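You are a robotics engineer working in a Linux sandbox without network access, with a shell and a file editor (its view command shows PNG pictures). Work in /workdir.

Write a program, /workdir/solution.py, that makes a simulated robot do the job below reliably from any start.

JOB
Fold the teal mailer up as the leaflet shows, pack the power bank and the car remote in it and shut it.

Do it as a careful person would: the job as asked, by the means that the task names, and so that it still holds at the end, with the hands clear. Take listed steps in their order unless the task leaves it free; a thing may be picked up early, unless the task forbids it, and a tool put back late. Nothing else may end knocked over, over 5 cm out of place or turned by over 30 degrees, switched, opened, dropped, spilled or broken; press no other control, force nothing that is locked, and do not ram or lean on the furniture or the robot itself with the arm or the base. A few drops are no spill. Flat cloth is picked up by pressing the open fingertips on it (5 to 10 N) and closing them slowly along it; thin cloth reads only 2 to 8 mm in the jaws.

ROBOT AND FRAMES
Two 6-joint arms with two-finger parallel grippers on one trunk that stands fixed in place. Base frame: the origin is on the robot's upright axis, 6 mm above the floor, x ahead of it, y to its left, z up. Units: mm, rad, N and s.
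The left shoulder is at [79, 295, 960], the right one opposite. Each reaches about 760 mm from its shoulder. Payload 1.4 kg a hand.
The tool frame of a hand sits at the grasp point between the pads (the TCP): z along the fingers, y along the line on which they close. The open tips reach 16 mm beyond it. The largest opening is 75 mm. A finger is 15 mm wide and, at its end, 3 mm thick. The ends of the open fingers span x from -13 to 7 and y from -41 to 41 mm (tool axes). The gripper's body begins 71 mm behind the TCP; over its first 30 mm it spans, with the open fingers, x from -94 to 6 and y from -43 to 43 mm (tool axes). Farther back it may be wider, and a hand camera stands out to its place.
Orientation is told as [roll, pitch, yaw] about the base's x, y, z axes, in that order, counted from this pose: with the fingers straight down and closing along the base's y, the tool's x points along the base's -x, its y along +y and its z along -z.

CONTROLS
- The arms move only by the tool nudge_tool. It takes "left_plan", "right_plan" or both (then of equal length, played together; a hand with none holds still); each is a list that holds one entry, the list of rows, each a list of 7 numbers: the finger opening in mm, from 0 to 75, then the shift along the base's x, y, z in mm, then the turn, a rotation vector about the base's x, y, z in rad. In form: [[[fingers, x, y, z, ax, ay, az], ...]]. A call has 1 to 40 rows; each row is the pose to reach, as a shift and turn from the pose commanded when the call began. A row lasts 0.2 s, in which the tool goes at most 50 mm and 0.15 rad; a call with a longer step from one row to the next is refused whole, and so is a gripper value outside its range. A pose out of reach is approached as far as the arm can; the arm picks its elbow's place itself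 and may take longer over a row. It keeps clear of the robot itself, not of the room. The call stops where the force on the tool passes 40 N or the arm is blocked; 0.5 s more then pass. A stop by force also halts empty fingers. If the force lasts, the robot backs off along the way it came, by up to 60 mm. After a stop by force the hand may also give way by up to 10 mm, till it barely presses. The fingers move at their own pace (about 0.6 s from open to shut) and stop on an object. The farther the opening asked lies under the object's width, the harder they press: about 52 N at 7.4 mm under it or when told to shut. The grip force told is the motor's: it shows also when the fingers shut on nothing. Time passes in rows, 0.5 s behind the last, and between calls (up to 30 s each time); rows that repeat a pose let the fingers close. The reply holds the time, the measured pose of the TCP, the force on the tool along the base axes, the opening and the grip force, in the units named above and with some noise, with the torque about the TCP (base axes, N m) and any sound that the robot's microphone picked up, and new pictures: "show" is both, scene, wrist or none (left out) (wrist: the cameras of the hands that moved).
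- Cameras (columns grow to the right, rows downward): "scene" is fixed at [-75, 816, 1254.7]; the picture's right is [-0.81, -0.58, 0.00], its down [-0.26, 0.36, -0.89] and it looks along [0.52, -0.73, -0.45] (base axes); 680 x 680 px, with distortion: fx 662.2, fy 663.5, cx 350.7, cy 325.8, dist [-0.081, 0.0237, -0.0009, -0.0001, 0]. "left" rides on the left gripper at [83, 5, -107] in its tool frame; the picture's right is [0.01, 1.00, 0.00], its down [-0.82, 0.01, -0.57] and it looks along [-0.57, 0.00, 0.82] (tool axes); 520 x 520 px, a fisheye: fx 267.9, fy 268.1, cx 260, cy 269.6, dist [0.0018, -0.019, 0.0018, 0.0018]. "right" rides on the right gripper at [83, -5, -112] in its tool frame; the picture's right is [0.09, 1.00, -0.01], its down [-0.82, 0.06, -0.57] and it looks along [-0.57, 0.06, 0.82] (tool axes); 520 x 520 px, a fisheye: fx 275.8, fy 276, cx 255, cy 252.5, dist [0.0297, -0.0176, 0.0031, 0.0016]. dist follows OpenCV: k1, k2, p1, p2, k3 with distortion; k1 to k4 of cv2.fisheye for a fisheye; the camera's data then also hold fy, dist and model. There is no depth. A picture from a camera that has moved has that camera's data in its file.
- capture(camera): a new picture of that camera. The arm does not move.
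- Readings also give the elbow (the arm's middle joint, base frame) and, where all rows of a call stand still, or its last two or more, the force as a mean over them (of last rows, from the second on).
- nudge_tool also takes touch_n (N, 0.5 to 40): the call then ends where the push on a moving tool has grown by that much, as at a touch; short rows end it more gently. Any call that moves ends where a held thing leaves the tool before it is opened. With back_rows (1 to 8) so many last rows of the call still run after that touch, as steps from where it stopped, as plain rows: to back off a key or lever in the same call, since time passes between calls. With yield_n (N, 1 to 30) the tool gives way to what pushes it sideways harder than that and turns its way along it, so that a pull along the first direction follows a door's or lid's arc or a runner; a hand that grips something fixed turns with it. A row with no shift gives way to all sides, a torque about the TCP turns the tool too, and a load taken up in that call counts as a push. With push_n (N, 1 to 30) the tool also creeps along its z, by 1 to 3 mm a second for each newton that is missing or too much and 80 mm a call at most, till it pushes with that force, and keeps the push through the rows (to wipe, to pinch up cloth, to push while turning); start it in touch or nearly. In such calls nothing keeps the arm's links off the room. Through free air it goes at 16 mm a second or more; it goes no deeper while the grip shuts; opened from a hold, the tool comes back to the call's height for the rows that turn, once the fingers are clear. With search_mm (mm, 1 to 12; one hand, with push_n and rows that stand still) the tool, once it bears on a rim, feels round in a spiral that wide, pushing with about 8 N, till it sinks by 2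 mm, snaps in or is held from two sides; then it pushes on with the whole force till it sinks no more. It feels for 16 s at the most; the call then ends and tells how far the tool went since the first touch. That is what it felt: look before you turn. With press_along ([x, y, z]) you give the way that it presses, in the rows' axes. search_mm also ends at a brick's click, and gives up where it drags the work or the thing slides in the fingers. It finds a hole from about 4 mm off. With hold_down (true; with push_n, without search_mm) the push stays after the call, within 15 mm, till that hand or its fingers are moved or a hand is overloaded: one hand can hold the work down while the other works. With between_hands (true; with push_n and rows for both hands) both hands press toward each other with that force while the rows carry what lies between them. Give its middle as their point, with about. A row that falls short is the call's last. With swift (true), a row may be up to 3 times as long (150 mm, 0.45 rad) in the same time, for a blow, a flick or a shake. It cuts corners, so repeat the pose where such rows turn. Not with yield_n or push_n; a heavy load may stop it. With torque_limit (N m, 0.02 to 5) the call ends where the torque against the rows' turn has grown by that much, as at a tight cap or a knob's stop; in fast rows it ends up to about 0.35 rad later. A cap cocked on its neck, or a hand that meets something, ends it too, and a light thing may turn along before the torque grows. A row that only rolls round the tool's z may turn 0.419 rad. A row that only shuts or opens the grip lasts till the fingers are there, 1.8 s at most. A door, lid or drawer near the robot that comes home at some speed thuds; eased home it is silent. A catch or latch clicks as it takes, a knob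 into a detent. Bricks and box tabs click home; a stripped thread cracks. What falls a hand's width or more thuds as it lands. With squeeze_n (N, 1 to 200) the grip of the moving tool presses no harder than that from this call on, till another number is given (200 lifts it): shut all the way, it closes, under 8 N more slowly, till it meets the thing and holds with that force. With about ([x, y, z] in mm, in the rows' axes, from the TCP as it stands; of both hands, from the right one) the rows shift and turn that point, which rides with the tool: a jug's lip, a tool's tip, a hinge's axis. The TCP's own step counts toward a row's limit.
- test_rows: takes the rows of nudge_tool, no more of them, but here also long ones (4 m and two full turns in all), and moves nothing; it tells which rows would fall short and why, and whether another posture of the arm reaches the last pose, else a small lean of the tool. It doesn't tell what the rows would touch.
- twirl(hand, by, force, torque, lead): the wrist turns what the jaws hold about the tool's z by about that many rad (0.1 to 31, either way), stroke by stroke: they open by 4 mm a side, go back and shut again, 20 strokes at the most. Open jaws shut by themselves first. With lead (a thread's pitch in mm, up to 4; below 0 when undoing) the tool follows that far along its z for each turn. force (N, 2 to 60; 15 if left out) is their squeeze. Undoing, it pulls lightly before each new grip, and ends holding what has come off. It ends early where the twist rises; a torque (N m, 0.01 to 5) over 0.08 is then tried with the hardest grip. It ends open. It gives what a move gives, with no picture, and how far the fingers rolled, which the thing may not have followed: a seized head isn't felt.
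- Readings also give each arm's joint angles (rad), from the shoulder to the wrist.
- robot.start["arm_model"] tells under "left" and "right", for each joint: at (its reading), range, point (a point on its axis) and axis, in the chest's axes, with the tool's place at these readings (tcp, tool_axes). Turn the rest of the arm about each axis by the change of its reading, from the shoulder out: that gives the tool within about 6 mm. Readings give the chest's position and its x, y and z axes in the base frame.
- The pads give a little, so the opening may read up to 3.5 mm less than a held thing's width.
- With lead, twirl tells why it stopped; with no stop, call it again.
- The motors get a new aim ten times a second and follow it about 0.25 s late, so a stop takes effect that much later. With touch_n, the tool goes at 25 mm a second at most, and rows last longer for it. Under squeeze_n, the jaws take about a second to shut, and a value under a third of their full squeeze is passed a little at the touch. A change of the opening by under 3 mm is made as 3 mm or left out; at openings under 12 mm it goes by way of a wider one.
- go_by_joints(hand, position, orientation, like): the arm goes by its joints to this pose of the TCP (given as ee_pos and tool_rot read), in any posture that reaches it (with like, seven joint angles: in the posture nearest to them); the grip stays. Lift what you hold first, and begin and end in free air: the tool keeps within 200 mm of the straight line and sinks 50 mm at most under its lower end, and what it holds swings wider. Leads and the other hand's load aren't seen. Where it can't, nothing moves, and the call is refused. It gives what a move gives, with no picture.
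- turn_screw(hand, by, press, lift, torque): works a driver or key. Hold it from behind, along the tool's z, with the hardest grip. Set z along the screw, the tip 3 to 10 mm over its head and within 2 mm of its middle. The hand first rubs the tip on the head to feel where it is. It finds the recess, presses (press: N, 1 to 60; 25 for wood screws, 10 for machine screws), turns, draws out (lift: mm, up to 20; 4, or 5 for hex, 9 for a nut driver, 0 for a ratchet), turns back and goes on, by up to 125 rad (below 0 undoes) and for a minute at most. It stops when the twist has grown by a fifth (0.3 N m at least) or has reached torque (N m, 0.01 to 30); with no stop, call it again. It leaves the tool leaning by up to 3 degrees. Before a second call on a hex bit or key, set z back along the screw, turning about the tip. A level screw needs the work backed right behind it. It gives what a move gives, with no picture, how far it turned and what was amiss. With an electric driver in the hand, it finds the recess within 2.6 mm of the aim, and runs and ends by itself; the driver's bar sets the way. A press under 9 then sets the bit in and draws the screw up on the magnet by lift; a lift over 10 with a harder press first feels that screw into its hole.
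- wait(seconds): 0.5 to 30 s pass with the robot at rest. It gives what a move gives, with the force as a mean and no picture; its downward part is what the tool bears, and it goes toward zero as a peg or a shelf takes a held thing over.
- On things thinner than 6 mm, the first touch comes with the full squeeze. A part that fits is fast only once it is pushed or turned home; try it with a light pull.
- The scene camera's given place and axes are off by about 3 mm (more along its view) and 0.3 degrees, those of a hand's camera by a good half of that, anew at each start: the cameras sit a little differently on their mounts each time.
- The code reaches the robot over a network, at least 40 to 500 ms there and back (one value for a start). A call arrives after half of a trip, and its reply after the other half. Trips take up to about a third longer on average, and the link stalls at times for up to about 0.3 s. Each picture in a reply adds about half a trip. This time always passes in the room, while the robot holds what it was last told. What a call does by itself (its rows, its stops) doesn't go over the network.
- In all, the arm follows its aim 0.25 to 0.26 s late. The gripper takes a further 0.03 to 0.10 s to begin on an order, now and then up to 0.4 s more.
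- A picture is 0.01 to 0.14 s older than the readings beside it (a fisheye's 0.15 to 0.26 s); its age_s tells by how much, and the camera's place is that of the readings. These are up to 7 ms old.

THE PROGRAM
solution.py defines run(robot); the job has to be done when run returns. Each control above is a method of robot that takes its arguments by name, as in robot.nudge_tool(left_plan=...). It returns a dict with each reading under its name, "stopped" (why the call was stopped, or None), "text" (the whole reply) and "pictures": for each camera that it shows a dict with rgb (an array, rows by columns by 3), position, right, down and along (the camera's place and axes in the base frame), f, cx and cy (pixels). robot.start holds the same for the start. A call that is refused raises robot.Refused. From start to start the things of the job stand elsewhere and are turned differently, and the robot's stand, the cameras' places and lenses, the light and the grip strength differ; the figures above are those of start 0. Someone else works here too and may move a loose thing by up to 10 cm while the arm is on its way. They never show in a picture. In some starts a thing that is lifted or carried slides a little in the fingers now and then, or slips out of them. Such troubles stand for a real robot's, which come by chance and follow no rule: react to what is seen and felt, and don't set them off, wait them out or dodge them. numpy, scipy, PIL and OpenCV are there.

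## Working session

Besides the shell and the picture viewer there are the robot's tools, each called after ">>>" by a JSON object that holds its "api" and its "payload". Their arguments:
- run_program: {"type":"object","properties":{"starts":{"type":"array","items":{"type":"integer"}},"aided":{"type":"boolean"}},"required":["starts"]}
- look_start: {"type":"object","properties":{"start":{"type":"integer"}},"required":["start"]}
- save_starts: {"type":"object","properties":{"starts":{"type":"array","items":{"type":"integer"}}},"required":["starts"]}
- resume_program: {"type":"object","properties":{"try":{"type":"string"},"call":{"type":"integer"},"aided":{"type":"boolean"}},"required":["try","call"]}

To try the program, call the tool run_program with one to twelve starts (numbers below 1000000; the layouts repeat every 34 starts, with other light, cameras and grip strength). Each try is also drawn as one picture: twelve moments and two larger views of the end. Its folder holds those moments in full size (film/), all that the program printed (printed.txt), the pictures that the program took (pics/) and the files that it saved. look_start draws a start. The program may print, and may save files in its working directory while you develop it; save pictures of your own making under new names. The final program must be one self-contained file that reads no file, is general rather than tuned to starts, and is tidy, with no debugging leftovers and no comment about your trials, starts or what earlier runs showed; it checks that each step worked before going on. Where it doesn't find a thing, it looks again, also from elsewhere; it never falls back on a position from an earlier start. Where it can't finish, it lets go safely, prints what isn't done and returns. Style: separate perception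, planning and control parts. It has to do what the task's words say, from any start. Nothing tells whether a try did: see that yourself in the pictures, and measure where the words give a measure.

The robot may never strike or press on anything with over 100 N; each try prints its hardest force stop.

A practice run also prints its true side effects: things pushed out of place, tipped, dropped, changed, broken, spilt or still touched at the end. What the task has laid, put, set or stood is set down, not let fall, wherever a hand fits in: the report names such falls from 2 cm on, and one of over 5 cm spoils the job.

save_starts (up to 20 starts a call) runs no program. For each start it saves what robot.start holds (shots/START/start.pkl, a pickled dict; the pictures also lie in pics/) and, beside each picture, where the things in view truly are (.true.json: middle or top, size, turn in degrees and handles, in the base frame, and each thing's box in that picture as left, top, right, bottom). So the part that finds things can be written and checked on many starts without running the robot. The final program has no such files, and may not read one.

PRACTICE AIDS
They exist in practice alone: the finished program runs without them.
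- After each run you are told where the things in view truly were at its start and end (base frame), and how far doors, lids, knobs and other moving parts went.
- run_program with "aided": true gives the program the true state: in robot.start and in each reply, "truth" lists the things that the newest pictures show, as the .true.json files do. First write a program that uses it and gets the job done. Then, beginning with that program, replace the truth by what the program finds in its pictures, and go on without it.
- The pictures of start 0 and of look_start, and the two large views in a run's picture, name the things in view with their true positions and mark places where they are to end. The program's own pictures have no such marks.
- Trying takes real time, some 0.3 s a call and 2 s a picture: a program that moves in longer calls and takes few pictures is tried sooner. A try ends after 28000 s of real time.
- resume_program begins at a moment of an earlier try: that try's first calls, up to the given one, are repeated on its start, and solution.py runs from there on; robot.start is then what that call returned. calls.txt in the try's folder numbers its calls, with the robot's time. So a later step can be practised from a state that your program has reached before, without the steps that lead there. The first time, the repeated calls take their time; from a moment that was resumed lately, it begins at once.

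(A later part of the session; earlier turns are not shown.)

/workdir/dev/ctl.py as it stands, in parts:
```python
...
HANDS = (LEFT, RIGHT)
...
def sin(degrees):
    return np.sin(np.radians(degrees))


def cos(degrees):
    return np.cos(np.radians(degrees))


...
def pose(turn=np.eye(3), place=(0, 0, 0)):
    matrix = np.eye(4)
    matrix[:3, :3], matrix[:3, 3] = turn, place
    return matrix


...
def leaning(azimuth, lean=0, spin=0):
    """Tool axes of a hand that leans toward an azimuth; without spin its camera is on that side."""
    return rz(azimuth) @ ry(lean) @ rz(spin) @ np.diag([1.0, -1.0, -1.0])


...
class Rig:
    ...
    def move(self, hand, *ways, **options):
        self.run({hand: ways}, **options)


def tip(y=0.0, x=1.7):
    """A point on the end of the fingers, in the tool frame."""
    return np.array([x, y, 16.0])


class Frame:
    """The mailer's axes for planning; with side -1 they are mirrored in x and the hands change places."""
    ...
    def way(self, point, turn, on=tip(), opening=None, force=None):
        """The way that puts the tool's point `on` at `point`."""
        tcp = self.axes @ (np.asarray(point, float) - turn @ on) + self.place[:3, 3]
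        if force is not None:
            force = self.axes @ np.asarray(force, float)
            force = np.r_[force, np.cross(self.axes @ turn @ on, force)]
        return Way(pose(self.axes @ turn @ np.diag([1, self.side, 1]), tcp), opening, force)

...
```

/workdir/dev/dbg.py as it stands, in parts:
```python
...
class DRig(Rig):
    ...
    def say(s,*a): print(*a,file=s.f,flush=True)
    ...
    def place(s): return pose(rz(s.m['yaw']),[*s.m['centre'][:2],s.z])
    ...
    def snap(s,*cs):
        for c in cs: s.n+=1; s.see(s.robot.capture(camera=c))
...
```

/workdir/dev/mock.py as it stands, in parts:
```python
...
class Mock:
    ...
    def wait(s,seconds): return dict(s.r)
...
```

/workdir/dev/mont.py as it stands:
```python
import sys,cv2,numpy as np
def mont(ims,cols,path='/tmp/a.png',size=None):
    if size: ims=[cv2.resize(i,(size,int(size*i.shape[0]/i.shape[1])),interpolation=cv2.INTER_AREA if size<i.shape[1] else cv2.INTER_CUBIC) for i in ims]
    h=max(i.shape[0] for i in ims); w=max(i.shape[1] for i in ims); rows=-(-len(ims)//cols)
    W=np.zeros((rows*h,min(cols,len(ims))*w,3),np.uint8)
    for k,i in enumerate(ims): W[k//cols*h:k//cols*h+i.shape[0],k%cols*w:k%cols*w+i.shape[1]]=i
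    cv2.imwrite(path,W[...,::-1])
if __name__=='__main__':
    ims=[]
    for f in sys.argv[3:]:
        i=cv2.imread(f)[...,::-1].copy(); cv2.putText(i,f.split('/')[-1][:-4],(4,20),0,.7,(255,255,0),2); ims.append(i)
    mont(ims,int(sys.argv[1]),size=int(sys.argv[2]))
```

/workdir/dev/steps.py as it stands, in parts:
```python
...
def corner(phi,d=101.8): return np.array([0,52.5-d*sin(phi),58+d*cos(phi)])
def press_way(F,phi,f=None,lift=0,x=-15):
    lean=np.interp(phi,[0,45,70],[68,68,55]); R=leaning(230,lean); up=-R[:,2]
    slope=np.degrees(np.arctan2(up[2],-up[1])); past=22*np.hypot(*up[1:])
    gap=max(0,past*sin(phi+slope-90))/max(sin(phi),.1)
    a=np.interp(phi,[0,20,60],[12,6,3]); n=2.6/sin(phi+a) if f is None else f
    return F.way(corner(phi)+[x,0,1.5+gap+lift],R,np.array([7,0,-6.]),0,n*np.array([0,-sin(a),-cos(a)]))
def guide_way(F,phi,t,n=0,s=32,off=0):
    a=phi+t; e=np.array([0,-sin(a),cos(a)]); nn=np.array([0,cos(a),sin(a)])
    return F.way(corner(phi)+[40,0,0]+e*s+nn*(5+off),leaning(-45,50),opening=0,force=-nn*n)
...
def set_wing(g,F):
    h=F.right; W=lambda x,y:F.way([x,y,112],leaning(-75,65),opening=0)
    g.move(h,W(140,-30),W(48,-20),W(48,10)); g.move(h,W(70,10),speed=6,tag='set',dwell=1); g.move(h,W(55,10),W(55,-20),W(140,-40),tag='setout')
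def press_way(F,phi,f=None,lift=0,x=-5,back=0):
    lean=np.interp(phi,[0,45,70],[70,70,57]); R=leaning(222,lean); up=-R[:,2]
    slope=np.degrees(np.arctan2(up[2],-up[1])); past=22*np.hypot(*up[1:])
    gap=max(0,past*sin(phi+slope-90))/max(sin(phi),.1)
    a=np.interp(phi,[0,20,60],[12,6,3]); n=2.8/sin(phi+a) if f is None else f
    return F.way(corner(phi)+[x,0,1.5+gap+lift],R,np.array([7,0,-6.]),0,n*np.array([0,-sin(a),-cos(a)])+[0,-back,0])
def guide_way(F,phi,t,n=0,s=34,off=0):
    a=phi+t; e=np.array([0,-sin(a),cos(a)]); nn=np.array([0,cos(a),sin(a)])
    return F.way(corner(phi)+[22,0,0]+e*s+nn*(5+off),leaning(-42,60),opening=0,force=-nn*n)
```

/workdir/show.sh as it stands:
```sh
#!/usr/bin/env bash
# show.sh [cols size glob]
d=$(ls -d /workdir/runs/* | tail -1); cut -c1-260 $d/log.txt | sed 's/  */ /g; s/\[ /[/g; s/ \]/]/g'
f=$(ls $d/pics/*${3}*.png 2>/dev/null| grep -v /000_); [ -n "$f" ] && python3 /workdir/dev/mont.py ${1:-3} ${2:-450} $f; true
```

>>> {"api": "resume_program", "payload": {"try": "059_start27", "call": 198, "aided": true}}

```text
start 27: the program ran to its end; ended at 596 s after 44 calls; force stops 0; side effects: post box flap is still touched; picture: runs/060_start27/film.png
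truly, at the start (base frame, mm): teal mailer middle [452.0, -17.0, 734.0], turned -91.0 degrees; power bank middle [521.0, 287.0, 740.0], turned -98.0 degrees; teal mailer inside top [456.0, -17.0, 735.0], turned -91.0 degrees; car remote middle [495.0, -349.0, 741.0], turned -1.0 degrees; teal mailer left front ear middle [373.0, 91.0, 734.0], turned to -0.0 degrees (shut 90.0, open 0.0); teal mailer front wall middle [371.0, -17.0, 734.0], turned to 0.0 degrees (shut 90.0, open 0.0); teal mailer left outer wall middle [453.0, 100.0, 734.0], turned to -0.0 degrees (shut 90.0, open 0.0); teal mailer left wall top middle [454.0, 132.0, 734.0], turned to 0.0 degrees (shut 90.0, open 0.0); teal mailer right front ear middle [371.0, -124.0, 734.0], turned to -0.0 degrees (shut 90.0, open 0.0); teal mailer left inner wall middle [454.0, 164.0, 734.0], turned to 0.0 degrees (shut 90.0, open 0.0); teal mailer right outer wall middle [451.0, -135.0, 734.0], turned to -0.0 degrees (shut 90.0, open 0.0); teal mailer right wall top middle [451.0, -167.0, 734.0], turned to 0.0 degrees (shut 90.0, open 0.0); teal mailer right inner wall middle [450.0, -199.0, 734.0], turned to 0.0 degrees (shut 90.0, open 0.0); teal mailer left back ear middle [533.0, 90.0, 734.0], turned to 0.0 degrees (shut 90.0, open 0.0); teal mailer back wall middle [534.0, -18.0, 734.0], turned to -0.0 degrees (shut 90.0, open 0.0); teal mailer right back ear middle [531.0, -126.0, 734.0], turned to 0.0 degrees (shut 90.0, open 0.0)
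truly, at the end (base frame, mm): teal mailer middle [430.0, 4.0, 734.0], turned -86.0 degrees; power bank middle [431.0, 19.0, 743.0], turned 93.0 degrees; car remote middle [427.0, -45.0, 744.0], turned 5.0 degrees; teal mailer tuck flap middle [413.0, 2.0, 862.0], turned to 103.4 degrees (shut 90.0, open 0.0); teal mailer lid middle [457.0, 5.0, 836.0], turned to 30.5 degrees (shut 90.0, open 0.0); teal mailer front wall middle [377.0, 0.0, 762.0], turned to 89.4 degrees (shut 90.0, open 0.0); teal mailer left lid wing middle [433.0, 81.0, 825.0], turned to 89.2 degrees (shut 90.0, open 0.0); teal mailer right lid wing middle [443.0, -72.0, 825.0], turned to 92.6 degrees (shut 90.0, open 0.0); teal mailer left wall top middle [425.0, 89.0, 792.0], turned to 84.1 degrees (shut 90.0, open 0.0); teal mailer right wall top middle [435.0, -82.0, 792.0], turned to 83.9 degrees (shut 90.0, open 0.0); teal mailer left front ear middle [395.0, 87.0, 762.0], turned to 89.5 degrees (shut 90.0, open 0.0); teal mailer left inner wall middle [425.0, 85.0, 764.0], turned to 95.1 degrees (shut 90.0, open 0.0); teal mailer right front ear middle [406.0, -83.0, 762.0], turned to 89.5 degrees (shut 90.0, open 0.0); teal mailer left outer wall middle [424.0, 92.0, 763.0], turned to 89.5 degrees (shut 90.0, open 0.0); teal mailer right inner wall middle [435.0, -78.0, 764.0], turned to 95.4 degrees (shut 90.0, open 0.0); teal mailer back wall middle [482.0, 7.0, 763.0], turned to 90.0 degrees (shut 90.0, open 0.0)
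truly, parts that move: teal mailer left front ear turns from 90 (shut) to 0 (open) degrees: -0 at the start, -0 to 89.5 on the way, 89.5 at the end; teal mailer front wall turns from 90 (shut) to 0 (open) degrees: 0 at the start, 0 to 89.5 on the way, 89.4 at the end; teal mailer left outer wall turns from 90 (shut) to 0 (open) degrees: -0 at the start, -0 to 89.5 on the way, 89.5 at the end; teal mailer left wall top turns from 90 (shut) to 0 (open) degrees: 0 at the start, 0 to 84.1 on the way, 84.1 at the end; teal mailer right front ear turns from 90 (shut) to 0 (open) degrees: -0 at the start, -0 to 89.5 on the way, 89.5 at the end; teal mailer left inner wall turns from 90 (shut) to 0 (open) degrees: 0 at the start, 0 to 95.1 on the way, 95.1 at the end; teal mailer right outer wall turns from 90 (shut) to 0 (open) degrees: -0 at the start, -0 to 89.5 on the way, 89.5 at the end; teal mailer right wall top turns from 90 (shut) to 0 (open) degrees: 0 at the start, 0 to 83.9 on the way, 83.9 at the end
```

```bash
cd /workdir && bash show.sh 4 350
```

```text
201 wend r e[1 0 0] F[1 -1 1] o0/37 |412 6 734 y-86 t0| riw=95 bw=91 rwt=84 row=90 rbe=90 fw=90 rlw=147 rfe=90 lbe=90 tf=103 low=90 lfe=90 lwt=84 liw=95
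202 wout r e[2 -2 0] F[0 0 -2] o0/38 |412 6 734 y-86 t0| rlw=76
204 fork r e[1 -3 0] F[1 -1 0] o20/1 |411 6 734 y-86 t0| rlw=155
205 pinch r e[1 -4 -1] F[1 -5 -1] o6/54 |410 7 734 y-87 t0| l=-2 rlw=172
207 loff l e[1 1 -2] F[0 -1 -1] o30/0 |410 7 734 y-87 t0|
210 wend l e[-4 2 0] F[-2 -2 2] o0/42 |416 7 734 y-89 t0| llw=152
211 wout l e[0 -2 -2] F[2 1 -4] o0/42 |416 8 734 y-89 t0| llw=89
213 roff r e[1 -1 1] F[-2 -3 0] o35/0 |414 8 734 y-90 t0| l=-4 rlw=104
215 set l e[1 0 -2] F[0 -1 0] o0/41 |414 8 734 y-90 t0|
216 setout l e[0 1 -1] F[1 1 -2] o0/42 |414 8 734 y-90 t0|
218 set r e[1 0 -1] F[-1 1 0] o0/39 |414 8 734 y-90 t0| rlw=93
219 setout r e[-2 1 -3] F[-1 1 0] o0/39 |414 8 734 y-90 t0|
220 over l e[2 -1 2] F[0 -1 1] o0/42 |414 8 734 y-90 t0|
221 phi18 l e[2 2 4] F[-2 0 8] o0/42 |414 8 734 y-90 t0| l=10
222 phi30 l e[2 6 9] F[-1 0 7] o0/42 |414 8 734 y-90 t0| l=19
223 phi38 l e[2 9 14] F[-4 0 8] o0/42 |414 8 734 y-90 t0| l=24
224 phi48 l e[4 2 4] F[1 0 4] o0/42 |420 3 734 y-90 t0| l=45
226 tuck r e[1 -3 -1] F[2 -1 1] o0/39 |420 3 734 y-90 t0| l=49
227 c50,118 l e[0 -6 -6] F[0 0 1] o0/42 r e[-1 -1 0] F[-1 -1 1] o0/40 |422 7 734 y-89 t0| l=55 tf=112
228 c58,118 l e[0 -5 -4] F[1 2 0] o0/42 r e[0 0 1] F[-1 -2 2] o0/39 |422 7 734 y-89 t0| l=62 tf=115
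229 c68,115 l e[-1 -6 -5] F[0 1 1] o0/42 r e[0 1 1] F[0 -1 1] o0/39 |422 7 734 y-89 t0| l=72
231 boff l e[-3 -2 -4] F[-1 0 2] o0/42 r e[1 0 -1] F[-2 0 -2] o0/39 |422 7 734 y-89 t0| tf=103
232 phi80 l e[-4 -5 -6] F[0 0 3] o0/42 |422 7 734 y-89 t0| l=83
233 phi88 l e[-5 -5 -8] F[0 0 3] o0/42 |422 7 734 y-89 t0| l=92 tf=96
234 phi90 l e[-4 -4 -7] F[0 0 9] o0/42 |422 7 734 y-89 t0|
235 phi90 l e[-4 -10 -10] F[1 0 12] o0/41 |422 7 734 y-89 t0|
236 phi90 l e[-3 -13 -14] F[0 -1 20] o0/42 |422 7 734 y-89 t0|
238 back90 l e[-1 -2 -4] F[0 -2 1] o0/41 |430 4 734 y-86 t0| l=49 tf=105
239 back85 l e[0 -2 -3] F[1 1 -2] o0/42 |430 4 734 y-86 t0| l=47
240 back75 l e[0 -2 -4] F[0 0 -2] o0/42 |430 4 734 y-86 t0| l=42
241 back60 l e[0 -3 -5] F[1 0 -1] o0/42 |430 4 734 y-86 t0| l=30 tf=103
```

View /tmp/a.png

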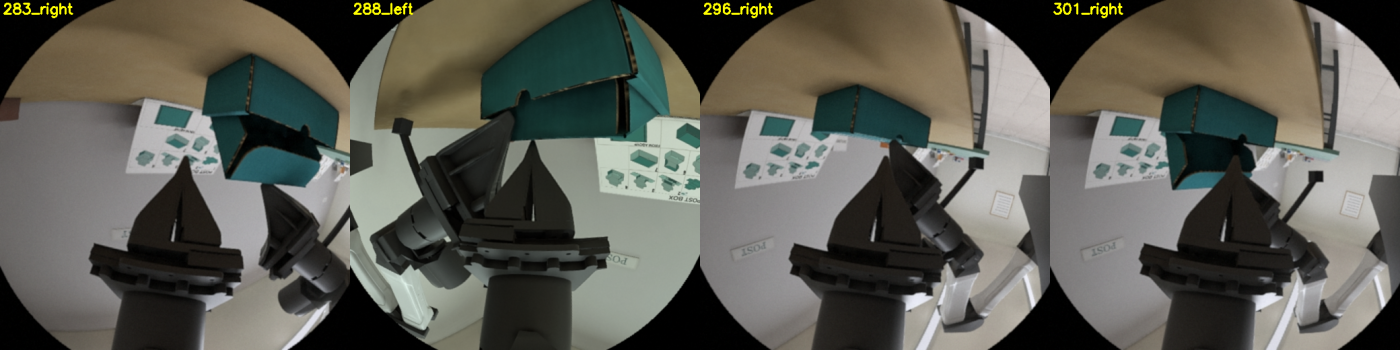

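```bash
cd /workdir && cp solution.py dev/exp60.py; cat > solution.py <<'E'
import sys; sys.path.insert(0,'/workdir/dev')
from dbg import *
from steps import *
def run(robot):
  g=DRig(robot); L,R=HANDS
  try:
    for s in (-1,1): set_wing(g,Frame(g.place(),s))
    G=Frame(g.place()); B=lambda *p:G.way(p,leaning(-42,60),opening=0)
    g.move(L,press_way(G,0,0,25,-160),press_way(G,0,0,25),press_way(G,-2,0,3),tag='over')
    for ps in ((0,10,18),(24,30),(38,),(44,)): g.move(L,*[press_way(G,p,back=1.2) for p in ps],speed=8,tag='phi%d'%ps[-1])
    G2=Frame(g.place())
    g.move(R,B(120,-90,150),guide_way(G2,45,60,off=15,s=42),guide_way(G2,45,65,s=42),speed=15,tag='tuck')
    for p,t,n,f,b in ((45,80,2.5,1.5,1.3),(46,95,3.5,1.5,2),(48,112,4.5,1.8,2.8),(58,114,4.5,2.3,2.8),(66,114,4.5,2.6,2.6)): g.run({L:[press_way(G,p,f,back=b)],R:[guide_way(G2,p,t,n,42 if p<60 else 37)]},speed=8,tag='c%d,%d'%(p,t),dwell=1)
    g.snap(L)
    g.run({L:[press_way(G,70)],R:[B(40,-70,80),B(100,-110,80)]},speed=15,tag='boff')
    for p,n in ((80,5),(88,7),(90,10)): g.move(L,press_way(G,p,n),speed=6,tag='phi%d'%p,dwell=2)
    for n in (16,22): g.move(L,press_way(G,90,n,back=-n/5),speed=6,tag='f%d'%n,dwell=2)
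    g.snap(R); g.n+=1; robot.wait(seconds=10)
    for p in (90,85,75,60): g.move(L,press_way(G,p,0),speed=6,tag='back%d'%p,dwell=2)
    g.n+=1; robot.wait(seconds=20); g.move(L,press_way(G,60,0,40,-100),tag='end'); g.say(g.ang)
    g.snap(R)
  except Halted as e: g.say('HALT',e)
E
python dev/mock.py 57:196
```

```text
mock ok, 58 s [] ['32 end l e[0 0 0] F[', 'defaultdict(<functio']
```

>>> {"api": "resume_program", "payload": {"try": "057_start27", "call": 196, "aided": true}}

```text
start 27: the program ran to its end; ended at 525 s after 33 calls; force stops 0; side effects: none; picture: runs/061_start27/film.png
truly, at the start (base frame, mm): teal mailer middle [452.0, -17.0, 734.0], turned -91.0 degrees; power bank middle [521.0, 287.0, 740.0], turned -98.0 degrees; teal mailer inside top [456.0, -17.0, 735.0], turned -91.0 degrees; car remote middle [495.0, -349.0, 741.0], turned -1.0 degrees; teal mailer left front ear middle [373.0, 91.0, 734.0], turned to -0.0 degrees (shut 90.0, open 0.0); teal mailer front wall middle [371.0, -17.0, 734.0], turned to 0.0 degrees (shut 90.0, open 0.0); teal mailer left outer wall middle [453.0, 100.0, 734.0], turned to -0.0 degrees (shut 90.0, open 0.0); teal mailer left wall top middle [454.0, 132.0, 734.0], turned to 0.0 degrees (shut 90.0, open 0.0); teal mailer right front ear middle [371.0, -124.0, 734.0], turned to -0.0 degrees (shut 90.0, open 0.0); teal mailer left inner wall middle [454.0, 164.0, 734.0], turned to 0.0 degrees (shut 90.0, open 0.0); teal mailer right outer wall middle [451.0, -135.0, 734.0], turned to -0.0 degrees (shut 90.0, open 0.0); teal mailer right wall top middle [451.0, -167.0, 734.0], turned to 0.0 degrees (shut 90.0, open 0.0); teal mailer right inner wall middle [450.0, -199.0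, 734.0], turned to 0.0 degrees (shut 90.0, open 0.0); teal mailer left back ear middle [533.0, 90.0, 734.0], turned to 0.0 degrees (shut 90.0, open 0.0); teal mailer back wall middle [534.0, -18.0, 734.0], turned to -0.0 degrees (shut 90.0, open 0.0); teal mailer right back ear middle [531.0, -126.0, 734.0], turned to 0.0 degrees (shut 90.0, open 0.0)
truly, at the end (base frame, mm): teal mailer middle [432.0, -12.0, 734.0], turned -81.0 degrees; power bank middle [431.0, 4.0, 752.0], turned 97.0 degrees; car remote middle [432.0, -60.0, 744.0], turned 9.0 degrees; teal mailer left lid wing middle [418.0, 63.0, 804.0], turned to 92.0 degrees (shut 90.0, open 0.0); teal mailer left wall top middle [419.0, 72.0, 792.0], turned to 84.1 degrees (shut 90.0, open 0.0); teal mailer tuck flap middle [377.0, -20.0, 842.0], turned to 53.6 degrees (shut 90.0, open 0.0); teal mailer lid middle [441.0, -10.0, 821.0], turned to 53.6 degrees (shut 90.0, open 0.0); teal mailer left front ear middle [390.0, 68.0, 761.0], turned to 89.5 degrees (shut 90.0, open 0.0); teal mailer left inner wall middle [420.0, 69.0, 764.0], turned to 95.1 degrees (shut 90.0, open 0.0); teal mailer left outer wall middle [419.0, 76.0, 763.0], turned to 89.6 degrees (shut 90.0, open 0.0); teal mailer right front ear middle [416.0, -100.0, 761.0], turned to 89.5 degrees (shut 90.0, open 0.0); teal mailer right lid wing middle [440.0, -87.0, 804.0], turned to 92.8 degrees (shut 90.0, open 0.0); teal mailer right wall top middle [445.0, -96.0, 792.0], turned to 83.9 degrees (shut 90.0, open 0.0); teal mailer front wall middle [380.0, -20.0, 762.0], turned to 90.6 degrees (shut 90.0, open 0.0); teal mailer right outer wall middle [445.0, -99.0, 763.0], turned to 89.6 degrees (shut 90.0, open 0.0); teal mailer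 right inner wall middle [444.0, -92.0, 764.0], turned to 95.4 degrees (shut 90.0, open 0.0)
truly, parts that move: teal mailer left front ear turns from 90 (shut) to 0 (open) degrees: -0 at the start, -0 to 89.5 on the way, 89.5 at the end; teal mailer front wall turns from 90 (shut) to 0 (open) degrees: 0 at the start, 0 to 91.3 on the way, 90.6 at the end; teal mailer left outer wall turns from 90 (shut) to 0 (open) degrees: -0 at the start, -0 to 89.6 on the way, 89.6 at the end; teal mailer left wall top turns from 90 (shut) to 0 (open) degrees: 0 at the start, 0 to 84.1 on the way, 84.1 at the end; teal mailer right front ear turns from 90 (shut) to 0 (open) degrees: -0 at the start, -0 to 89.5 on the way, 89.5 at the end; teal mailer left inner wall turns from 90 (shut) to 0 (open) degrees: 0 at the start, 0 to 95.1 on the way, 95.1 at the end; teal mailer right outer wall turns from 90 (shut) to 0 (open) degrees: -0 at the start, -0 to 89.6 on the way, 89.6 at the end; teal mailer right wall top turns from 90 (shut) to 0 (open) degrees: 0 at the start, 0 to 83.9 on the way, 83.9 at the end
```

```bash
cd /workdir && bash show.sh 4 350
```

```text
198 set l e[-1 -1 -3] F[1 -1 0] o0/42 |420 -15 734 y-87 t0| riw=95 bw=91 rwt=84 row=90 l=-4 rbe=90 fw=89 rlw=103 rfe=90 lbe=90 llw=92 tf=69 low=90 lfe=89 lwt=84 liw=95
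199 setout l e[-2 -1 0] F[2 1 -2] o0/42 |420 -15 734 y-87 t0|
201 set r e[0 1 -1] F[-1 0 -2] o0/42 |420 -15 734 y-87 t0| rlw=93
202 setout r e[2 0 1] F[-1 1 -1] o0/42 |420 -15 734 y-87 t0|
203 over l e[2 -1 2] F[0 0 2] o0/42 |420 -15 734 y-87 t0| tf=73
204 phi18 l e[4 0 4] F[-1 0 7] o0/41 |420 -15 734 y-87 t0| l=11
205 phi30 l e[3 1 7] F[-2 0 6] o0/42 |420 -15 734 y-87 t0| l=21 tf=69
206 phi38 l e[5 2 9] F[-2 -2 8] o0/41 |421 -16 734 y-88 t0| l=29
207 phi44 l e[4 -3 1] F[0 -2 4] o0/41 |425 -18 734 y-87 t0| l=43
208 tuck r e[0 -1 1] F[-1 -1 2] o0/42 |425 -18 734 y-87 t0| l=45
209 c45,80 l e[2 -4 -1] F[1 0 1] o0/41 r e[2 0 -2] F[-1 0 1] o0/42 |425 -18 734 y-87 t0| tf=78
210 c46,95 l e[3 -5 -2] F[0 1 3] o0/42 r e[3 0 -1] F[0 -1 2] o0/41 |425 -18 734 y-87 t0| l=48 tf=92
211 c48,112 l e[1 -4 -4] F[0 2 1] o0/42 r e[3 3 1] F[0 -3 0] o0/42 |431 -13 734 y-82 t0| l=52 tf=99
212 c58,114 l e[2 -1 0] F[0 2 2] o0/41 r e[1 5 6] F[1 -3 2] o0/41 |432 -12 734 y-81 t0| l=60 tf=100
213 c66,114 l e[4 6 9] F[-2 2 4] o0/42 r e[-1 5 7] F[-1 -4 2] o0/42 |432 -12 734 y-81 t0|
215 boff l e[-3 -1 -2] F[-2 0 3] o0/41 r e[-1 -1 1] F[-1 1 -2] o0/42 |432 -12 734 y-81 t0| l=72 tf=69
216 phi80 l e[-5 -4 -7] F[1 3 3] o0/42 |432 -12 734 y-81 t0| l=84 tf=61
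217 phi88 l e[0 0 0] F[0 0 6] o0/41 |432 -12 734 y-81 t0| l=86 tf=52
218 phi90 l e[0 0 1] F[0 0 9] o0/42 |432 -12 734 y-81 t0| fw=91 tf=48
219 f16 l e[-3 5 -2] F[-1 0 12] o0/42 |432 -12 734 y-81 t0| tf=44
220 f22 l e[-7 5 -5] F[-1 1 15] o0/42 |432 -12 734 y-81 t0| tf=39
223 back90 l e[4 2 5] F[0 0 2] o0/42 |432 -12 734 y-81 t0| tf=50
224 back85 l e[3 1 1] F[0 0 0] o0/41 |432 -12 734 y-81 t0| tf=53
225 back75 l e[3 0 1] F[0 0 -1] o0/42 |432 -12 734 y-81 t0| l=75
226 back60 l e[0 1 0] F[0 0 -1] o0/41 |432 -12 734 y-81 t0| l=63
228 end l e[0 1 -2] F[2 1 -1] o0/42 |432 -12 734 y-81 t0| l=54
{'riw': 95.4, 'bw': 91.3, 'rwt': 83.9, 'row': 89.6, 'l': 53.6, 'rbe': 89.5, 'fw': 90.6, 'rlw': 92.8, 'rfe': 89.5, 'lbe': 89.5, 'llw': 92.0, 'tf': 53.6, 'low': 89.6, 'lfe': 89.5, 'lwt': 84.1, 'liw': 95.1}
```

```bash
cd /workdir && cat > solution.py <<'E'
import sys; sys.path.insert(0,'/workdir/dev')
from dbg import *
from steps import *
def run(robot):
  g=DRig(robot); L,R=HANDS
  try:
    G=Frame(g.place()); B=lambda *p:G.way(p,leaning(-42,60),opening=0); G2=Frame(g.place()@pose(place=[-12,0,0]))
    for p,t,n,f,b in ((47,112,5,1,4),(47,120,5.5,1.5,4.5),(54,120,5.5,2.3,4.5),(63,118,5,2.6,4.5)): g.run({L:[press_way(G,p,f,back=b,x=0)],R:[guide_way(G2,p+4,t,n,42 if p<60 else 37)]},speed=8,tag='c%d,%d'%(p,t),dwell=1)
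    g.run({L:[press_way(G,70)],R:[B(40,-70,80),B(100,-110,80)]},speed=15,tag='boff')
    for p,n in ((80,5),(88,7),(90,10)): g.move(L,press_way(G,p,n),speed=6,tag='phi%d'%p,dwell=2)
    for n in (16,22): g.move(L,press_way(G,90,n,back=-n/5),speed=6,tag='f%d'%n,dwell=2)
    for p in (90,85,75,60): g.move(L,press_way(G,p,0),speed=6,tag='back%d'%p,dwell=2)
    g.n+=1; robot.wait(seconds=20); g.move(L,press_way(G,60,0,40,-100),tag='end'); g.say(g.ang)
    g.snap(R)
  except Halted as e: g.say('HALT',e)
E
python dev/mock.py 61:211
```

```text
mock ok, 27 s [] ['16 end l e[0 0 0] F[', 'defaultdict(<functio']
```

>>> {"api": "resume_program", "payload": {"try": "061_start27", "call": 211, "aided": true}}

```text
start 27: the program ran to its end; ended at 516 s after 17 calls; force stops 0; side effects: none; picture: runs/062_start27/film.png
truly, at the start (base frame, mm): teal mailer middle [452.0, -17.0, 734.0], turned -91.0 degrees; power bank middle [521.0, 287.0, 740.0], turned -98.0 degrees; teal mailer inside top [456.0, -17.0, 735.0], turned -91.0 degrees; car remote middle [495.0, -349.0, 741.0], turned -1.0 degrees; teal mailer left front ear middle [373.0, 91.0, 734.0], turned to -0.0 degrees (shut 90.0, open 0.0); teal mailer front wall middle [371.0, -17.0, 734.0], turned to 0.0 degrees (shut 90.0, open 0.0); teal mailer left outer wall middle [453.0, 100.0, 734.0], turned to -0.0 degrees (shut 90.0, open 0.0); teal mailer left wall top middle [454.0, 132.0, 734.0], turned to 0.0 degrees (shut 90.0, open 0.0); teal mailer right front ear middle [371.0, -124.0, 734.0], turned to -0.0 degrees (shut 90.0, open 0.0); teal mailer left inner wall middle [454.0, 164.0, 734.0], turned to 0.0 degrees (shut 90.0, open 0.0); teal mailer right outer wall middle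 [451.0, -135.0, 734.0], turned to -0.0 degrees (shut 90.0, open 0.0); teal mailer right wall top middle [451.0, -167.0, 734.0], turned to 0.0 degrees (shut 90.0, open 0.0); teal mailer right inner wall middle [450.0, -199.0, 734.0], turned to 0.0 degrees (shut 90.0, open 0.0); teal mailer left back ear middle [533.0, 90.0, 734.0], turned to 0.0 degrees (shut 90.0, open 0.0); teal mailer back wall middle [534.0, -18.0, 734.0], turned to -0.0 degrees (shut 90.0, open 0.0); teal mailer right back ear middle [531.0, -126.0, 734.0], turned to 0.0 degrees (shut 90.0, open 0.0)
truly, at the end (base frame, mm): teal mailer middle [455.0, -7.0, 734.0], turned -79.0 degrees; power bank middle [451.0, 9.0, 743.0], turned 100.0 degrees; car remote middle [456.0, -55.0, 744.0], turned 12.0 degrees; teal mailer left lid wing middle [452.0, 70.0, 830.0], turned to 92.0 degrees (shut 90.0, open 0.0); teal mailer tuck flap middle [441.0, -10.0, 884.0], turned to 67.5 degrees (shut 90.0, open 0.0); teal mailer left wall top middle [438.0, 77.0, 792.0], turned to 84.1 degrees (shut 90.0, open 0.0); teal mailer lid middle [486.0, -1.0, 838.0], turned to 24.2 degrees (shut 90.0, open 0.0); teal mailer left inner wall middle [439.0, 73.0, 764.0], turned to 95.1 degrees (shut 90.0, open 0.0); teal mailer left outer wall middle [438.0, 80.0, 763.0], turned to 89.5 degrees (shut 90.0, open 0.0); teal mailer right front ear middle [443.0, -96.0, 762.0], turned to 89.5 degrees (shut 90.0, open 0.0); teal mailer right wall top middle [472.0, -90.0, 792.0], turned to 83.9 degrees (shut 90.0, open 0.0); teal mailer front wall middle [403.0, -17.0, 762.0], turned to 89.5 degrees (shut 90.0, open 0.0); teal mailer right outer wall middle [473.0, -94.0, 763.0], turned to 89.5 degrees (shut 90.0, open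 0.0); teal mailer right inner wall middle [471.0, -87.0, 764.0], turned to 95.4 degrees (shut 90.0, open 0.0); teal mailer right lid wing middle [482.0, -79.0, 830.0], turned to 92.8 degrees (shut 90.0, open 0.0); teal mailer back wall middle [507.0, 3.0, 763.0], turned to 90.0 degrees (shut 90.0, open 0.0)
truly, parts that move: teal mailer left front ear turns from 90 (shut) to 0 (open) degrees: -0 at the start, -0 to -0 on the way, -0 at the end; teal mailer front wall turns from 90 (shut) to 0 (open) degrees: 0 at the start, 0 to 89.5 on the way, 89.5 at the end; teal mailer left outer wall turns from 90 (shut) to 0 (open) degrees: -0 at the start, -0 to 89.5 on the way, 89.5 at the end; teal mailer left wall top turns from 90 (shut) to 0 (open) degrees: 0 at the start, 0 to 84.1 on the way, 84.1 at the end; teal mailer right front ear turns from 90 (shut) to 0 (open) degrees: -0 at the start, -0 to 89.5 on the way, 89.5 at the end; teal mailer left inner wall turns from 90 (shut) to 0 (open) degrees: 0 at the start, 0 to 95.1 on the way, 95.1 at the end; teal mailer right outer wall turns from 90 (shut) to 0 (open) degrees: -0 at the start, -0 to 89.5 on the way, 89.5 at the end; teal mailer right wall top turns from 90 (shut) to 0 (open) degrees: 0 at the start, 0 to 83.9 on the way, 83.9 at the end
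```

```bash
cd /workdir && bash show.sh 4 350
```

```text
212 c47,112 l e[0 -8 -7] F[-2 0 2] o0/42 r e[7 8 3] F[1 -3 1] o0/42 |442 -11 734 y-78 t0| riw=95 bw=91 rwt=84 row=90 l=54 rbe=90 fw=90 rlw=93 rfe=90 lbe=90 llw=92 tf=101 low=90 lfe=89 lwt=84 liw=95
213 c47,120 l e[0 -8 -8] F[-1 1 3] o0/42 r e[3 9 7] F[0 -3 2] o0/41 |445 -10 734 y-78 t0| tf=104
214 c54,120 l e[-3 -12 -11] F[-1 0 1] o0/41 r e[3 13 11] F[0 -1 2] o0/41 |454 -8 734 y-78 t0| l=51 tf=100
215 c63,118 l e[-7 -12 -13] F[-2 2 1] o0/41 r e[3 13 11] F[2 -1 1] o0/42 |455 -8 734 y-78 t0| l=30 tf=69
216 boff l e[-7 -5 -9] F[0 0 0] o0/41 r e[0 0 -1] F[-1 2 -2] o0/42 |455 -8 734 y-78 t0|
217 phi80 l e[-11 -8 -15] F[-1 0 1] o0/42 |455 -8 734 y-78 t0|
218 phi88 l e[-17 -12 -20] F[1 1 1] o0/41 |455 -8 734 y-78 t0|
219 phi90 l e[-22 -16 -29] F[1 0 1] o0/42 |455 -8 734 y-78 t0|
220 f16 l e[-37 -18 -39] F[-2 0 1] o0/42 |455 -8 734 y-78 t0|
221 f22 l e[-52 -24 -50] F[-2 -1 2] o0/41 |455 -8 734 y-78 t0| tf=72
222 back90 l e[1 1 -1] F[-1 0 0] o0/42 |455 -8 734 y-78 t0| tf=69
223 back85 l e[1 1 -2] F[1 1 0] o0/41 |455 -8 734 y-78 t0|
224 back75 l e[-1 0 -3] F[0 0 -2] o0/42 |455 -8 734 y-78 t0|
225 back60 l e[-1 0 -2] F[1 0 -1] o0/41 |455 -8 734 y-78 t0| l=27 tf=68
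227 end l e[1 1 -2] F[2 2 -2] o0/42 |455 -7 734 y-79 t0| l=24
{'riw': 95.4, 'bw': 90.0, 'rwt': 83.9, 'row': 89.5, 'l': 24.2, 'rbe': 89.5, 'fw': 89.5, 'rlw': 92.8, 'rfe': 89.5, 'lbe': 89.5, 'llw': 92.0, 'tf': 67.5, 'low': 89.5, 'lfe': 89.4, 'lwt': 84.1, 'liw': 95.1}
```

```bash
cd /workdir && cat >> dev/steps.py <<'E'
def pin_way(F,phi,n=7,off=0,x=-10,d=40):
    nn=np.array([0,cos(phi),sin(phi)])
    return F.way(corner(phi,d)+[x,0,0]+nn*(1.5+off),leaning(215,22,55),tip(0,7),0,-nn*n)
E
cat > solution.py <<'E'
import sys; sys.path.insert(0,'/workdir/dev')
from dbg import *
from steps import *
def run(robot):
  g=DRig(robot); L,R=HANDS
  try:
    F=Frame(g.place(),-1)
    g.move(R,press_way(F,0,0,25,-160),press_way(F,0,0,25,-30),press_way(F,-2,0,3,-30),tag='over')
    for ps in ((0,10,18),(24,30,38,46)): g.move(R,*[press_way(F,p,back=1.2,x=-30) for p in ps],speed=8,tag='phi%d'%ps[-1])
    G=Frame(g.place()); B=lambda *p:G.way(p,leaning(-42,60),opening=0); G2=Frame(g.place()@pose(place=[-7,0,0]))
    g.move(L,pin_way(G,46,0,30,-150),pin_way(G,46,0,25),pin_way(G,46,0,3)); g.move(L,pin_way(G,46),speed=6,tag='pin')
    g.move(R,press_way(F,44,0,6,-30),guide_way(G2,45,60,off=8,s=42),guide_way(G2,46,65,s=42),speed=15,tag='tuck')
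    for p,t,n in ((46,80,2.5),(46,95,4),(48,114,5.5),(58,114,5.5),(68,114,5.5)): g.run({L:[pin_way(G,p,7.5)],R:[guide_way(G2,p,t,n,42 if p<60 else 36)]},speed=8,tag='c%d,%d'%(p,t),dwell=1)
    g.snap(L)
    g.move(R,B(40,-70,80),B(100,-110,80),speed=15,tag='boff')
    for p,n in ((80,11),(88,13),(91,16),(91,24)): g.move(L,pin_way(G,p,n),speed=4,tag='phi%d'%p,dwell=2)
    g.snap(R)
    for p,n in ((90,5),(88,0),(80,0),(60,0)): g.move(L,pin_way(G,p,n),speed=6,tag='back%d'%p,dwell=2)
    g.n+=1; robot.wait(seconds=20); g.move(L,pin_way(G,60,0,40,-100),tag='end'); g.say(g.ang)
    g.snap(R)
  except Halted as e: g.say('HALT',e)
E
python dev/mock.py 61:202
```

```text
mock ok, 40 s [] ['24 end l e[0 0 0] F[', 'defaultdict(<functio']
```

>>> {"api": "resume_program", "payload": {"try": "061_start27", "call": 202, "aided": true}}

```text
start 27: the program ran to its end; ended at 512 s after 25 calls; force stops 0; side effects: post box lid is still touched; picture: runs/063_start27/film.png
truly, at the start (base frame, mm): teal mailer middle [452.0, -17.0, 734.0], turned -91.0 degrees; power bank middle [521.0, 287.0, 740.0], turned -98.0 degrees; teal mailer inside top [456.0, -17.0, 735.0], turned -91.0 degrees; car remote middle [495.0, -349.0, 741.0], turned -1.0 degrees; teal mailer left front ear middle [373.0, 91.0, 734.0], turned to -0.0 degrees (shut 90.0, open 0.0); teal mailer front wall middle [371.0, -17.0, 734.0], turned to 0.0 degrees (shut 90.0, open 0.0); teal mailer left outer wall middle [453.0, 100.0, 734.0], turned to -0.0 degrees (shut 90.0, open 0.0); teal mailer left wall top middle [454.0, 132.0, 734.0], turned to 0.0 degrees (shut 90.0, open 0.0); teal mailer right front ear middle [371.0, -124.0, 734.0], turned to -0.0 degrees (shut 90.0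, open 0.0); teal mailer left inner wall middle [454.0, 164.0, 734.0], turned to 0.0 degrees (shut 90.0, open 0.0); teal mailer right outer wall middle [451.0, -135.0, 734.0], turned to -0.0 degrees (shut 90.0, open 0.0); teal mailer right wall top middle [451.0, -167.0, 734.0], turned to 0.0 degrees (shut 90.0, open 0.0); teal mailer right inner wall middle [450.0, -199.0, 734.0], turned to 0.0 degrees (shut 90.0, open 0.0); teal mailer left back ear middle [533.0, 90.0, 734.0], turned to 0.0 degrees (shut 90.0, open 0.0); teal mailer back wall middle [534.0, -18.0, 734.0], turned to -0.0 degrees (shut 90.0, open 0.0); teal mailer right back ear middle [531.0, -126.0, 734.0], turned to 0.0 degrees (shut 90.0, open 0.0)
truly, at the end (base frame, mm): teal mailer middle [295.0, -93.0, 734.0], turned -99.0 degrees; car remote middle [283.0, -140.0, 744.0], turned -8.0 degrees; teal mailer lid middle [305.0, -94.0, 822.0], turned to 52.8 degrees (shut 90.0, open 0.0); teal mailer right lid wing middle [280.0, -167.0, 805.0], turned to 92.8 degrees (shut 90.0, open 0.0); teal mailer right wall top middle [281.0, -177.0, 792.0], turned to 83.9 degrees (shut 90.0, open 0.0); teal mailer back wall middle [346.0, -101.0, 763.0], turned to 91.3 degrees (shut 90.0, open 0.0); teal mailer tuck flap middle [243.0, -84.0, 838.0], turned to 68.5 degrees (shut 90.0, open 0.0); teal mailer right inner wall middle [282.0, -173.0, 764.0], turned to 95.4 degrees (shut 90.0, open 0.0); teal mailer right outer wall middle [281.0, -180.0, 763.0], turned to 89.5 degrees (shut 90.0, open 0.0); teal mailer front wall middle [243.0, -84.0, 762.0], turned to 89.5 degrees (shut 90.0, open 0.0); teal mailer left lid wing middle [305.0, -17.0, 805.0], turned to 92.0 degrees (shut 90.0, open 0.0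); teal mailer left wall top middle [309.0, -9.0, 792.0], turned to 84.1 degrees (shut 90.0, open 0.0); teal mailer left inner wall middle [308.0, -13.0, 764.0], turned to 95.1 degrees (shut 90.0, open 0.0); teal mailer left outer wall middle [310.0, -6.0, 763.0], turned to 89.5 degrees (shut 90.0, open 0.0); teal mailer left front ear middle [280.0, -4.0, 762.0], turned to 89.5 degrees (shut 90.0, open 0.0); leaflet middle [891.0, 16.0, 865.0], turned -105.0 degrees
truly, parts that move: teal mailer left front ear turns from 90 (shut) to 0 (open) degrees: -0 at the start, -0 to 89.5 on the way, 89.5 at the end; teal mailer front wall turns from 90 (shut) to 0 (open) degrees: 0 at the start, 0 to 89.5 on the way, 89.5 at the end; teal mailer left outer wall turns from 90 (shut) to 0 (open) degrees: -0 at the start, -0 to 89.5 on the way, 89.5 at the end; teal mailer left wall top turns from 90 (shut) to 0 (open) degrees: 0 at the start, 0 to 84.1 on the way, 84.1 at the end; teal mailer right front ear turns from 90 (shut) to 0 (open) degrees: -0 at the start, -0 to -0 on the way, -0 at the end; teal mailer left inner wall turns from 90 (shut) to 0 (open) degrees: 0 at the start, 0 to 95.1 on the way, 95.1 at the end; teal mailer right outer wall turns from 90 (shut) to 0 (open) degrees: -0 at the start, -0 to 89.5 on the way, 89.5 at the end; teal mailer right wall top turns from 90 (shut) to 0 (open) degrees: 0 at the start, 0 to 83.9 on the way, 83.9 at the end
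```

```bash
cd /workdir && bash show.sh 4 350
```

```text
203 over r e[2 -2 1] F[0 -1 1] o0/42 |420 -15 734 y-87 t0| riw=95 bw=91 rwt=84 row=90 l=-6 rbe=90 fw=89 rlw=93 rfe=90 lbe=90 llw=92 tf=72 low=90 lfe=89 lwt=84 liw=95
204 phi18 r e[-1 1 4] F[2 1 8] o0/42 |420 -15 734 y-87 t0| l=10
205 phi46 r e[-2 -3 5] F[1 -1 6] o0/41 |420 -14 734 y-87 t0| l=41 tf=69
207 pin l e[-9 -16 -6] F[0 1 2] o0/41 |405 -14 734 y-83 t0| l=46
208 tuck r e[-2 4 7] F[0 0 3] o0/42 |365 -18 734 y-94 t0| l=42
209 c46,80 l e[-9 -26 -9] F[-1 -2 0] o0/42 r e[1 3 2] F[0 -1 3] o0/42 |365 -18 734 y-94 t0| l=48
210 c46,95 l e[-9 -26 -9] F[0 -1 0] o0/42 r e[2 6 4] F[1 -1 3] o0/42 |365 -18 734 y-94 t0|
211 c48,114 l e[-8 -26 -9] F[0 1 1] o0/42 r e[1 14 11] F[1 -1 2] o0/41 |364 -18 734 y-95 t0|
212 c58,114 l e[-9 -23 -10] F[0 2 0] o0/42 r e[-1 17 16] F[0 1 2] o0/42 |364 -18 734 y-95 t0| l=54
213 c68,114 l e[-10 -19 -9] F[0 0 0] o0/41 r e[-2 18 17] F[1 -2 4] o0/42 |366 -18 734 y-94 t0| l=60
215 boff r e[-2 3 4] F[-2 2 -2] o0/42 |295 -93 734 y-99 t0| l=53
216 phi80 l e[-14 -18 -11] F[1 0 1] o0/42 |295 -93 734 y-99 t0|
217 phi88 l e[-17 -15 -14] F[0 0 0] o0/41 |295 -93 734 y-99 t0|
218 phi91 l e[-20 -14 -16] F[1 1 0] o0/41 |295 -93 734 y-99 t0|
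219 phi91 l e[-30 -21 -23] F[-1 -2 -1] o0/42 |295 -93 734 y-99 t0|
221 back90 l e[-7 -5 -8] F[-2 -1 0] o0/41 |295 -93 734 y-99 t0|
222 back88 l e[-1 0 -1] F[-1 -1 0] o0/41 |295 -93 734 y-99 t0|
223 back80 l e[-1 -1 -2] F[0 0 -1] o0/41 |295 -93 734 y-99 t0|
224 back60 l e[1 -1 -3] F[0 0 0] o0/42 |295 -93 734 y-99 t0|
226 end l e[2 2 -2] F[1 4 0] o0/41 |295 -93 734 y-99 t0|
{'riw': 95.4, 'bw': 91.3, 'rwt': 83.9, 'row': 89.5, 'l': 52.8, 'rbe': 89.5, 'fw': 89.5, 'rlw': 92.8, 'rfe': 89.5, 'lbe': 89.5, 'llw': 92.0, 'tf': 68.5, 'low': 89.5, 'lfe': 89.4, 'lwt': 84.1, 'liw': 95.1}
```

```bash
cd /workdir && cat >> dev/steps.py <<'E'
def pin_way(F,phi,n=7,off=0,x=-10,d=40,a=None):
    nn=np.array([0,cos(phi),sin(phi)]); a=(90-phi)/2 if a is None else a
    return F.way(corner(phi,d)+[x,0,0]+nn*(1.5+off),leaning(215,22,55),tip(0,7),0,n*np.array([0,-sin(a),-cos(a)]))
E
cat > solution.py <<'E'
import sys; sys.path.insert(0,'/workdir/dev')
from dbg import *
from steps import *
def run(robot):
  g=DRig(robot); L,R=HANDS
  try:
    F=Frame(g.place(),-1)
    g.move(R,press_way(F,52,back=.6,x=-30),speed=8,tag='phi52')
    G=Frame(g.place()); B=lambda *p:G.way(p,leaning(-42,60),opening=0); G2=Frame(g.place()@pose(place=[-7,0,0]))
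    g.move(L,pin_way(G,52,0,30,-150),pin_way(G,52,0,25),pin_way(G,52,0,3)); g.move(L,pin_way(G,52,4),speed=6,tag='pin')
    g.run({L:[pin_way(G,52,6)],R:[press_way(F,50,0,6,-30),guide_way(G2,50,60,off=8,s=42),guide_way(G2,50,65,s=42)]},speed=15,tag='tuck')
    for p,t,n,a in ((50,80,2.5,20),(50,95,4,25),(52,116,5.5,35),(58,116,5.5,35),(68,114,5.5,30)): g.run({L:[pin_way(G,p,7.5,a=a)],R:[guide_way(G2,p,t,n,42 if p<60 else 36)]},speed=8,tag='c%d,%d'%(p,t),dwell=1)
    g.snap(L)
    g.run({L:[pin_way(G,68)],R:[B(25,-60,70),B(100,-110,80)]},speed=15,tag='boff')
    for p,n in ((80,11),(88,13),(91,16),(91,24)): g.move(L,pin_way(G,p,n),speed=4,tag='phi%d'%p,dwell=2)
    g.snap(R)
    for p,n in ((90,5),(88,0),(80,0),(60,0)): g.move(L,pin_way(G,p,n),speed=6,tag='back%d'%p,dwell=2)
    g.n+=1; robot.wait(seconds=20); g.move(L,pin_way(G,60,0,40,-100),tag='end'); g.say(g.ang)
    g.snap(R)
  except Halted as e: g.say('HALT',e)
E
python dev/mock.py 63:205
```

```text
mock ok, 32 s [] ['22 end l e[0 0 0] F[', 'defaultdict(<functio']
```

>>> {"api": "resume_program", "payload": {"try": "063_start27", "call": 205, "aided": true}}

```text
start 27: the program ran to its end; ended at 513 s after 23 calls; force stops 0; side effects: post box lid is still touched; picture: runs/064_start27/film.png
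truly, at the start (base frame, mm): teal mailer middle [452.0, -17.0, 734.0], turned -91.0 degrees; power bank middle [521.0, 287.0, 740.0], turned -98.0 degrees; teal mailer inside top [456.0, -17.0, 735.0], turned -91.0 degrees; car remote middle [495.0, -349.0, 741.0], turned -1.0 degrees; teal mailer left front ear middle [373.0, 91.0, 734.0], turned to -0.0 degrees (shut 90.0, open 0.0); teal mailer front wall middle [371.0, -17.0, 734.0], turned to 0.0 degrees (shut 90.0, open 0.0); teal mailer left outer wall middle [453.0, 100.0, 734.0], turned to -0.0 degrees (shut 90.0, open 0.0); teal mailer left wall top middle [454.0, 132.0, 734.0], turned to 0.0 degrees (shut 90.0, open 0.0); teal mailer right front ear middle [371.0, -124.0, 734.0], turned to -0.0 degrees (shut 90.0, open 0.0); teal mailer left inner wall middle [454.0, 164.0, 734.0], turned to 0.0 degrees (shut 90.0, open 0.0); teal mailer right outer wall middle [451.0, -135.0, 734.0], turned to -0.0 degrees (shut 90.0, open 0.0); teal mailer right wall top middle [451.0, -167.0, 734.0], turned to 0.0 degrees (shut 90.0, open 0.0); teal mailer right inner wall middle [450.0, -199.0, 734.0], turned to 0.0 degrees (shut 90.0, open 0.0); teal mailer left back ear middle [533.0, 90.0, 734.0], turned to 0.0 degrees (shut 90.0, open 0.0); teal mailer back wall middle [534.0, -18.0, 734.0], turned to -0.0 degrees (shut 90.0, open 0.0); teal mailer right back ear middle [531.0, -126.0, 734.0], turned to 0.0 degrees (shut 90.0, open 0.0)
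truly, at the end (base frame, mm): teal mailer middle [299.0, -82.0, 734.0], turned -100.0 degrees; car remote middle [284.0, -129.0, 744.0], turned -9.0 degrees; teal mailer lid middle [309.0, -84.0, 822.0], turned to 52.8 degrees (shut 90.0, open 0.0); teal mailer right lid wing middle [282.0, -157.0, 805.0], turned to 92.8 degrees (shut 90.0, open 0.0); teal mailer right wall top middle [283.0, -166.0, 792.0], turned to 83.9 degrees (shut 90.0, open 0.0); teal mailer right inner wall middle [284.0, -162.0, 764.0], turned to 95.4 degrees (shut 90.0, open 0.0); teal mailer right outer wall middle [283.0, -169.0, 763.0], turned to 89.5 degrees (shut 90.0, open 0.0); teal mailer back wall middle [350.0, -92.0, 763.0], turned to 91.3 degrees (shut 90.0, open 0.0); teal mailer tuck flap middle [247.0, -73.0, 838.0], turned to 68.5 degrees (shut 90.0, open 0.0); teal mailer front wall middle [247.0, -73.0, 762.0], turned to 89.5 degrees (shut 90.0, open 0.0); teal mailer left lid wing middle [310.0, -7.0, 805.0], turned to 92.0 degrees (shut 90.0, open 0.0); teal mailer left wall top middle [314.0, 1.0, 792.0], turned to 84.1 degrees (shut 90.0, open 0.0); teal mailer left inner wall middle [314.0, -2.0, 764.0], turned to 95.1 degrees (shut 90.0, open 0.0); teal mailer left outer wall middle [315.0, 5.0, 763.0], turned to 89.5 degrees (shut 90.0, open 0.0); teal mailer left front ear middle [285.0, 7.0, 762.0], turned to 89.5 degrees (shut 90.0, open 0.0); leaflet middle [891.0, 16.0, 865.0], turned -105.0 degrees
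truly, parts that move: teal mailer left front ear turns from 90 (shut) to 0 (open) degrees: -0 at the start, -0 to 89.5 on the way, 89.5 at the end; teal mailer front wall turns from 90 (shut) to 0 (open) degrees: 0 at the start, 0 to 89.5 on the way, 89.5 at the end; teal mailer left outer wall turns from 90 (shut) to 0 (open) degrees: -0 at the start, -0 to 89.5 on the way, 89.5 at the end; teal mailer left wall top turns from 90 (shut) to 0 (open) degrees: 0 at the start, 0 to 84.1 on the way, 84.1 at the end; teal mailer right front ear turns from 90 (shut) to 0 (open) degrees: -0 at the start, -0 to 89.5 on the way, 89.5 at the end; teal mailer left inner wall turns from 90 (shut) to 0 (open) degrees: 0 at the start, 0 to 95.1 on the way, 95.1 at the end; teal mailer right outer wall turns from 90 (shut) to 0 (open) degrees: -0 at the start, -0 to 89.5 on the way, 89.5 at the end; teal mailer right wall top turns from 90 (shut) to 0 (open) degrees: 0 at the start, 0 to 83.9 on the way, 83.9 at the end
```

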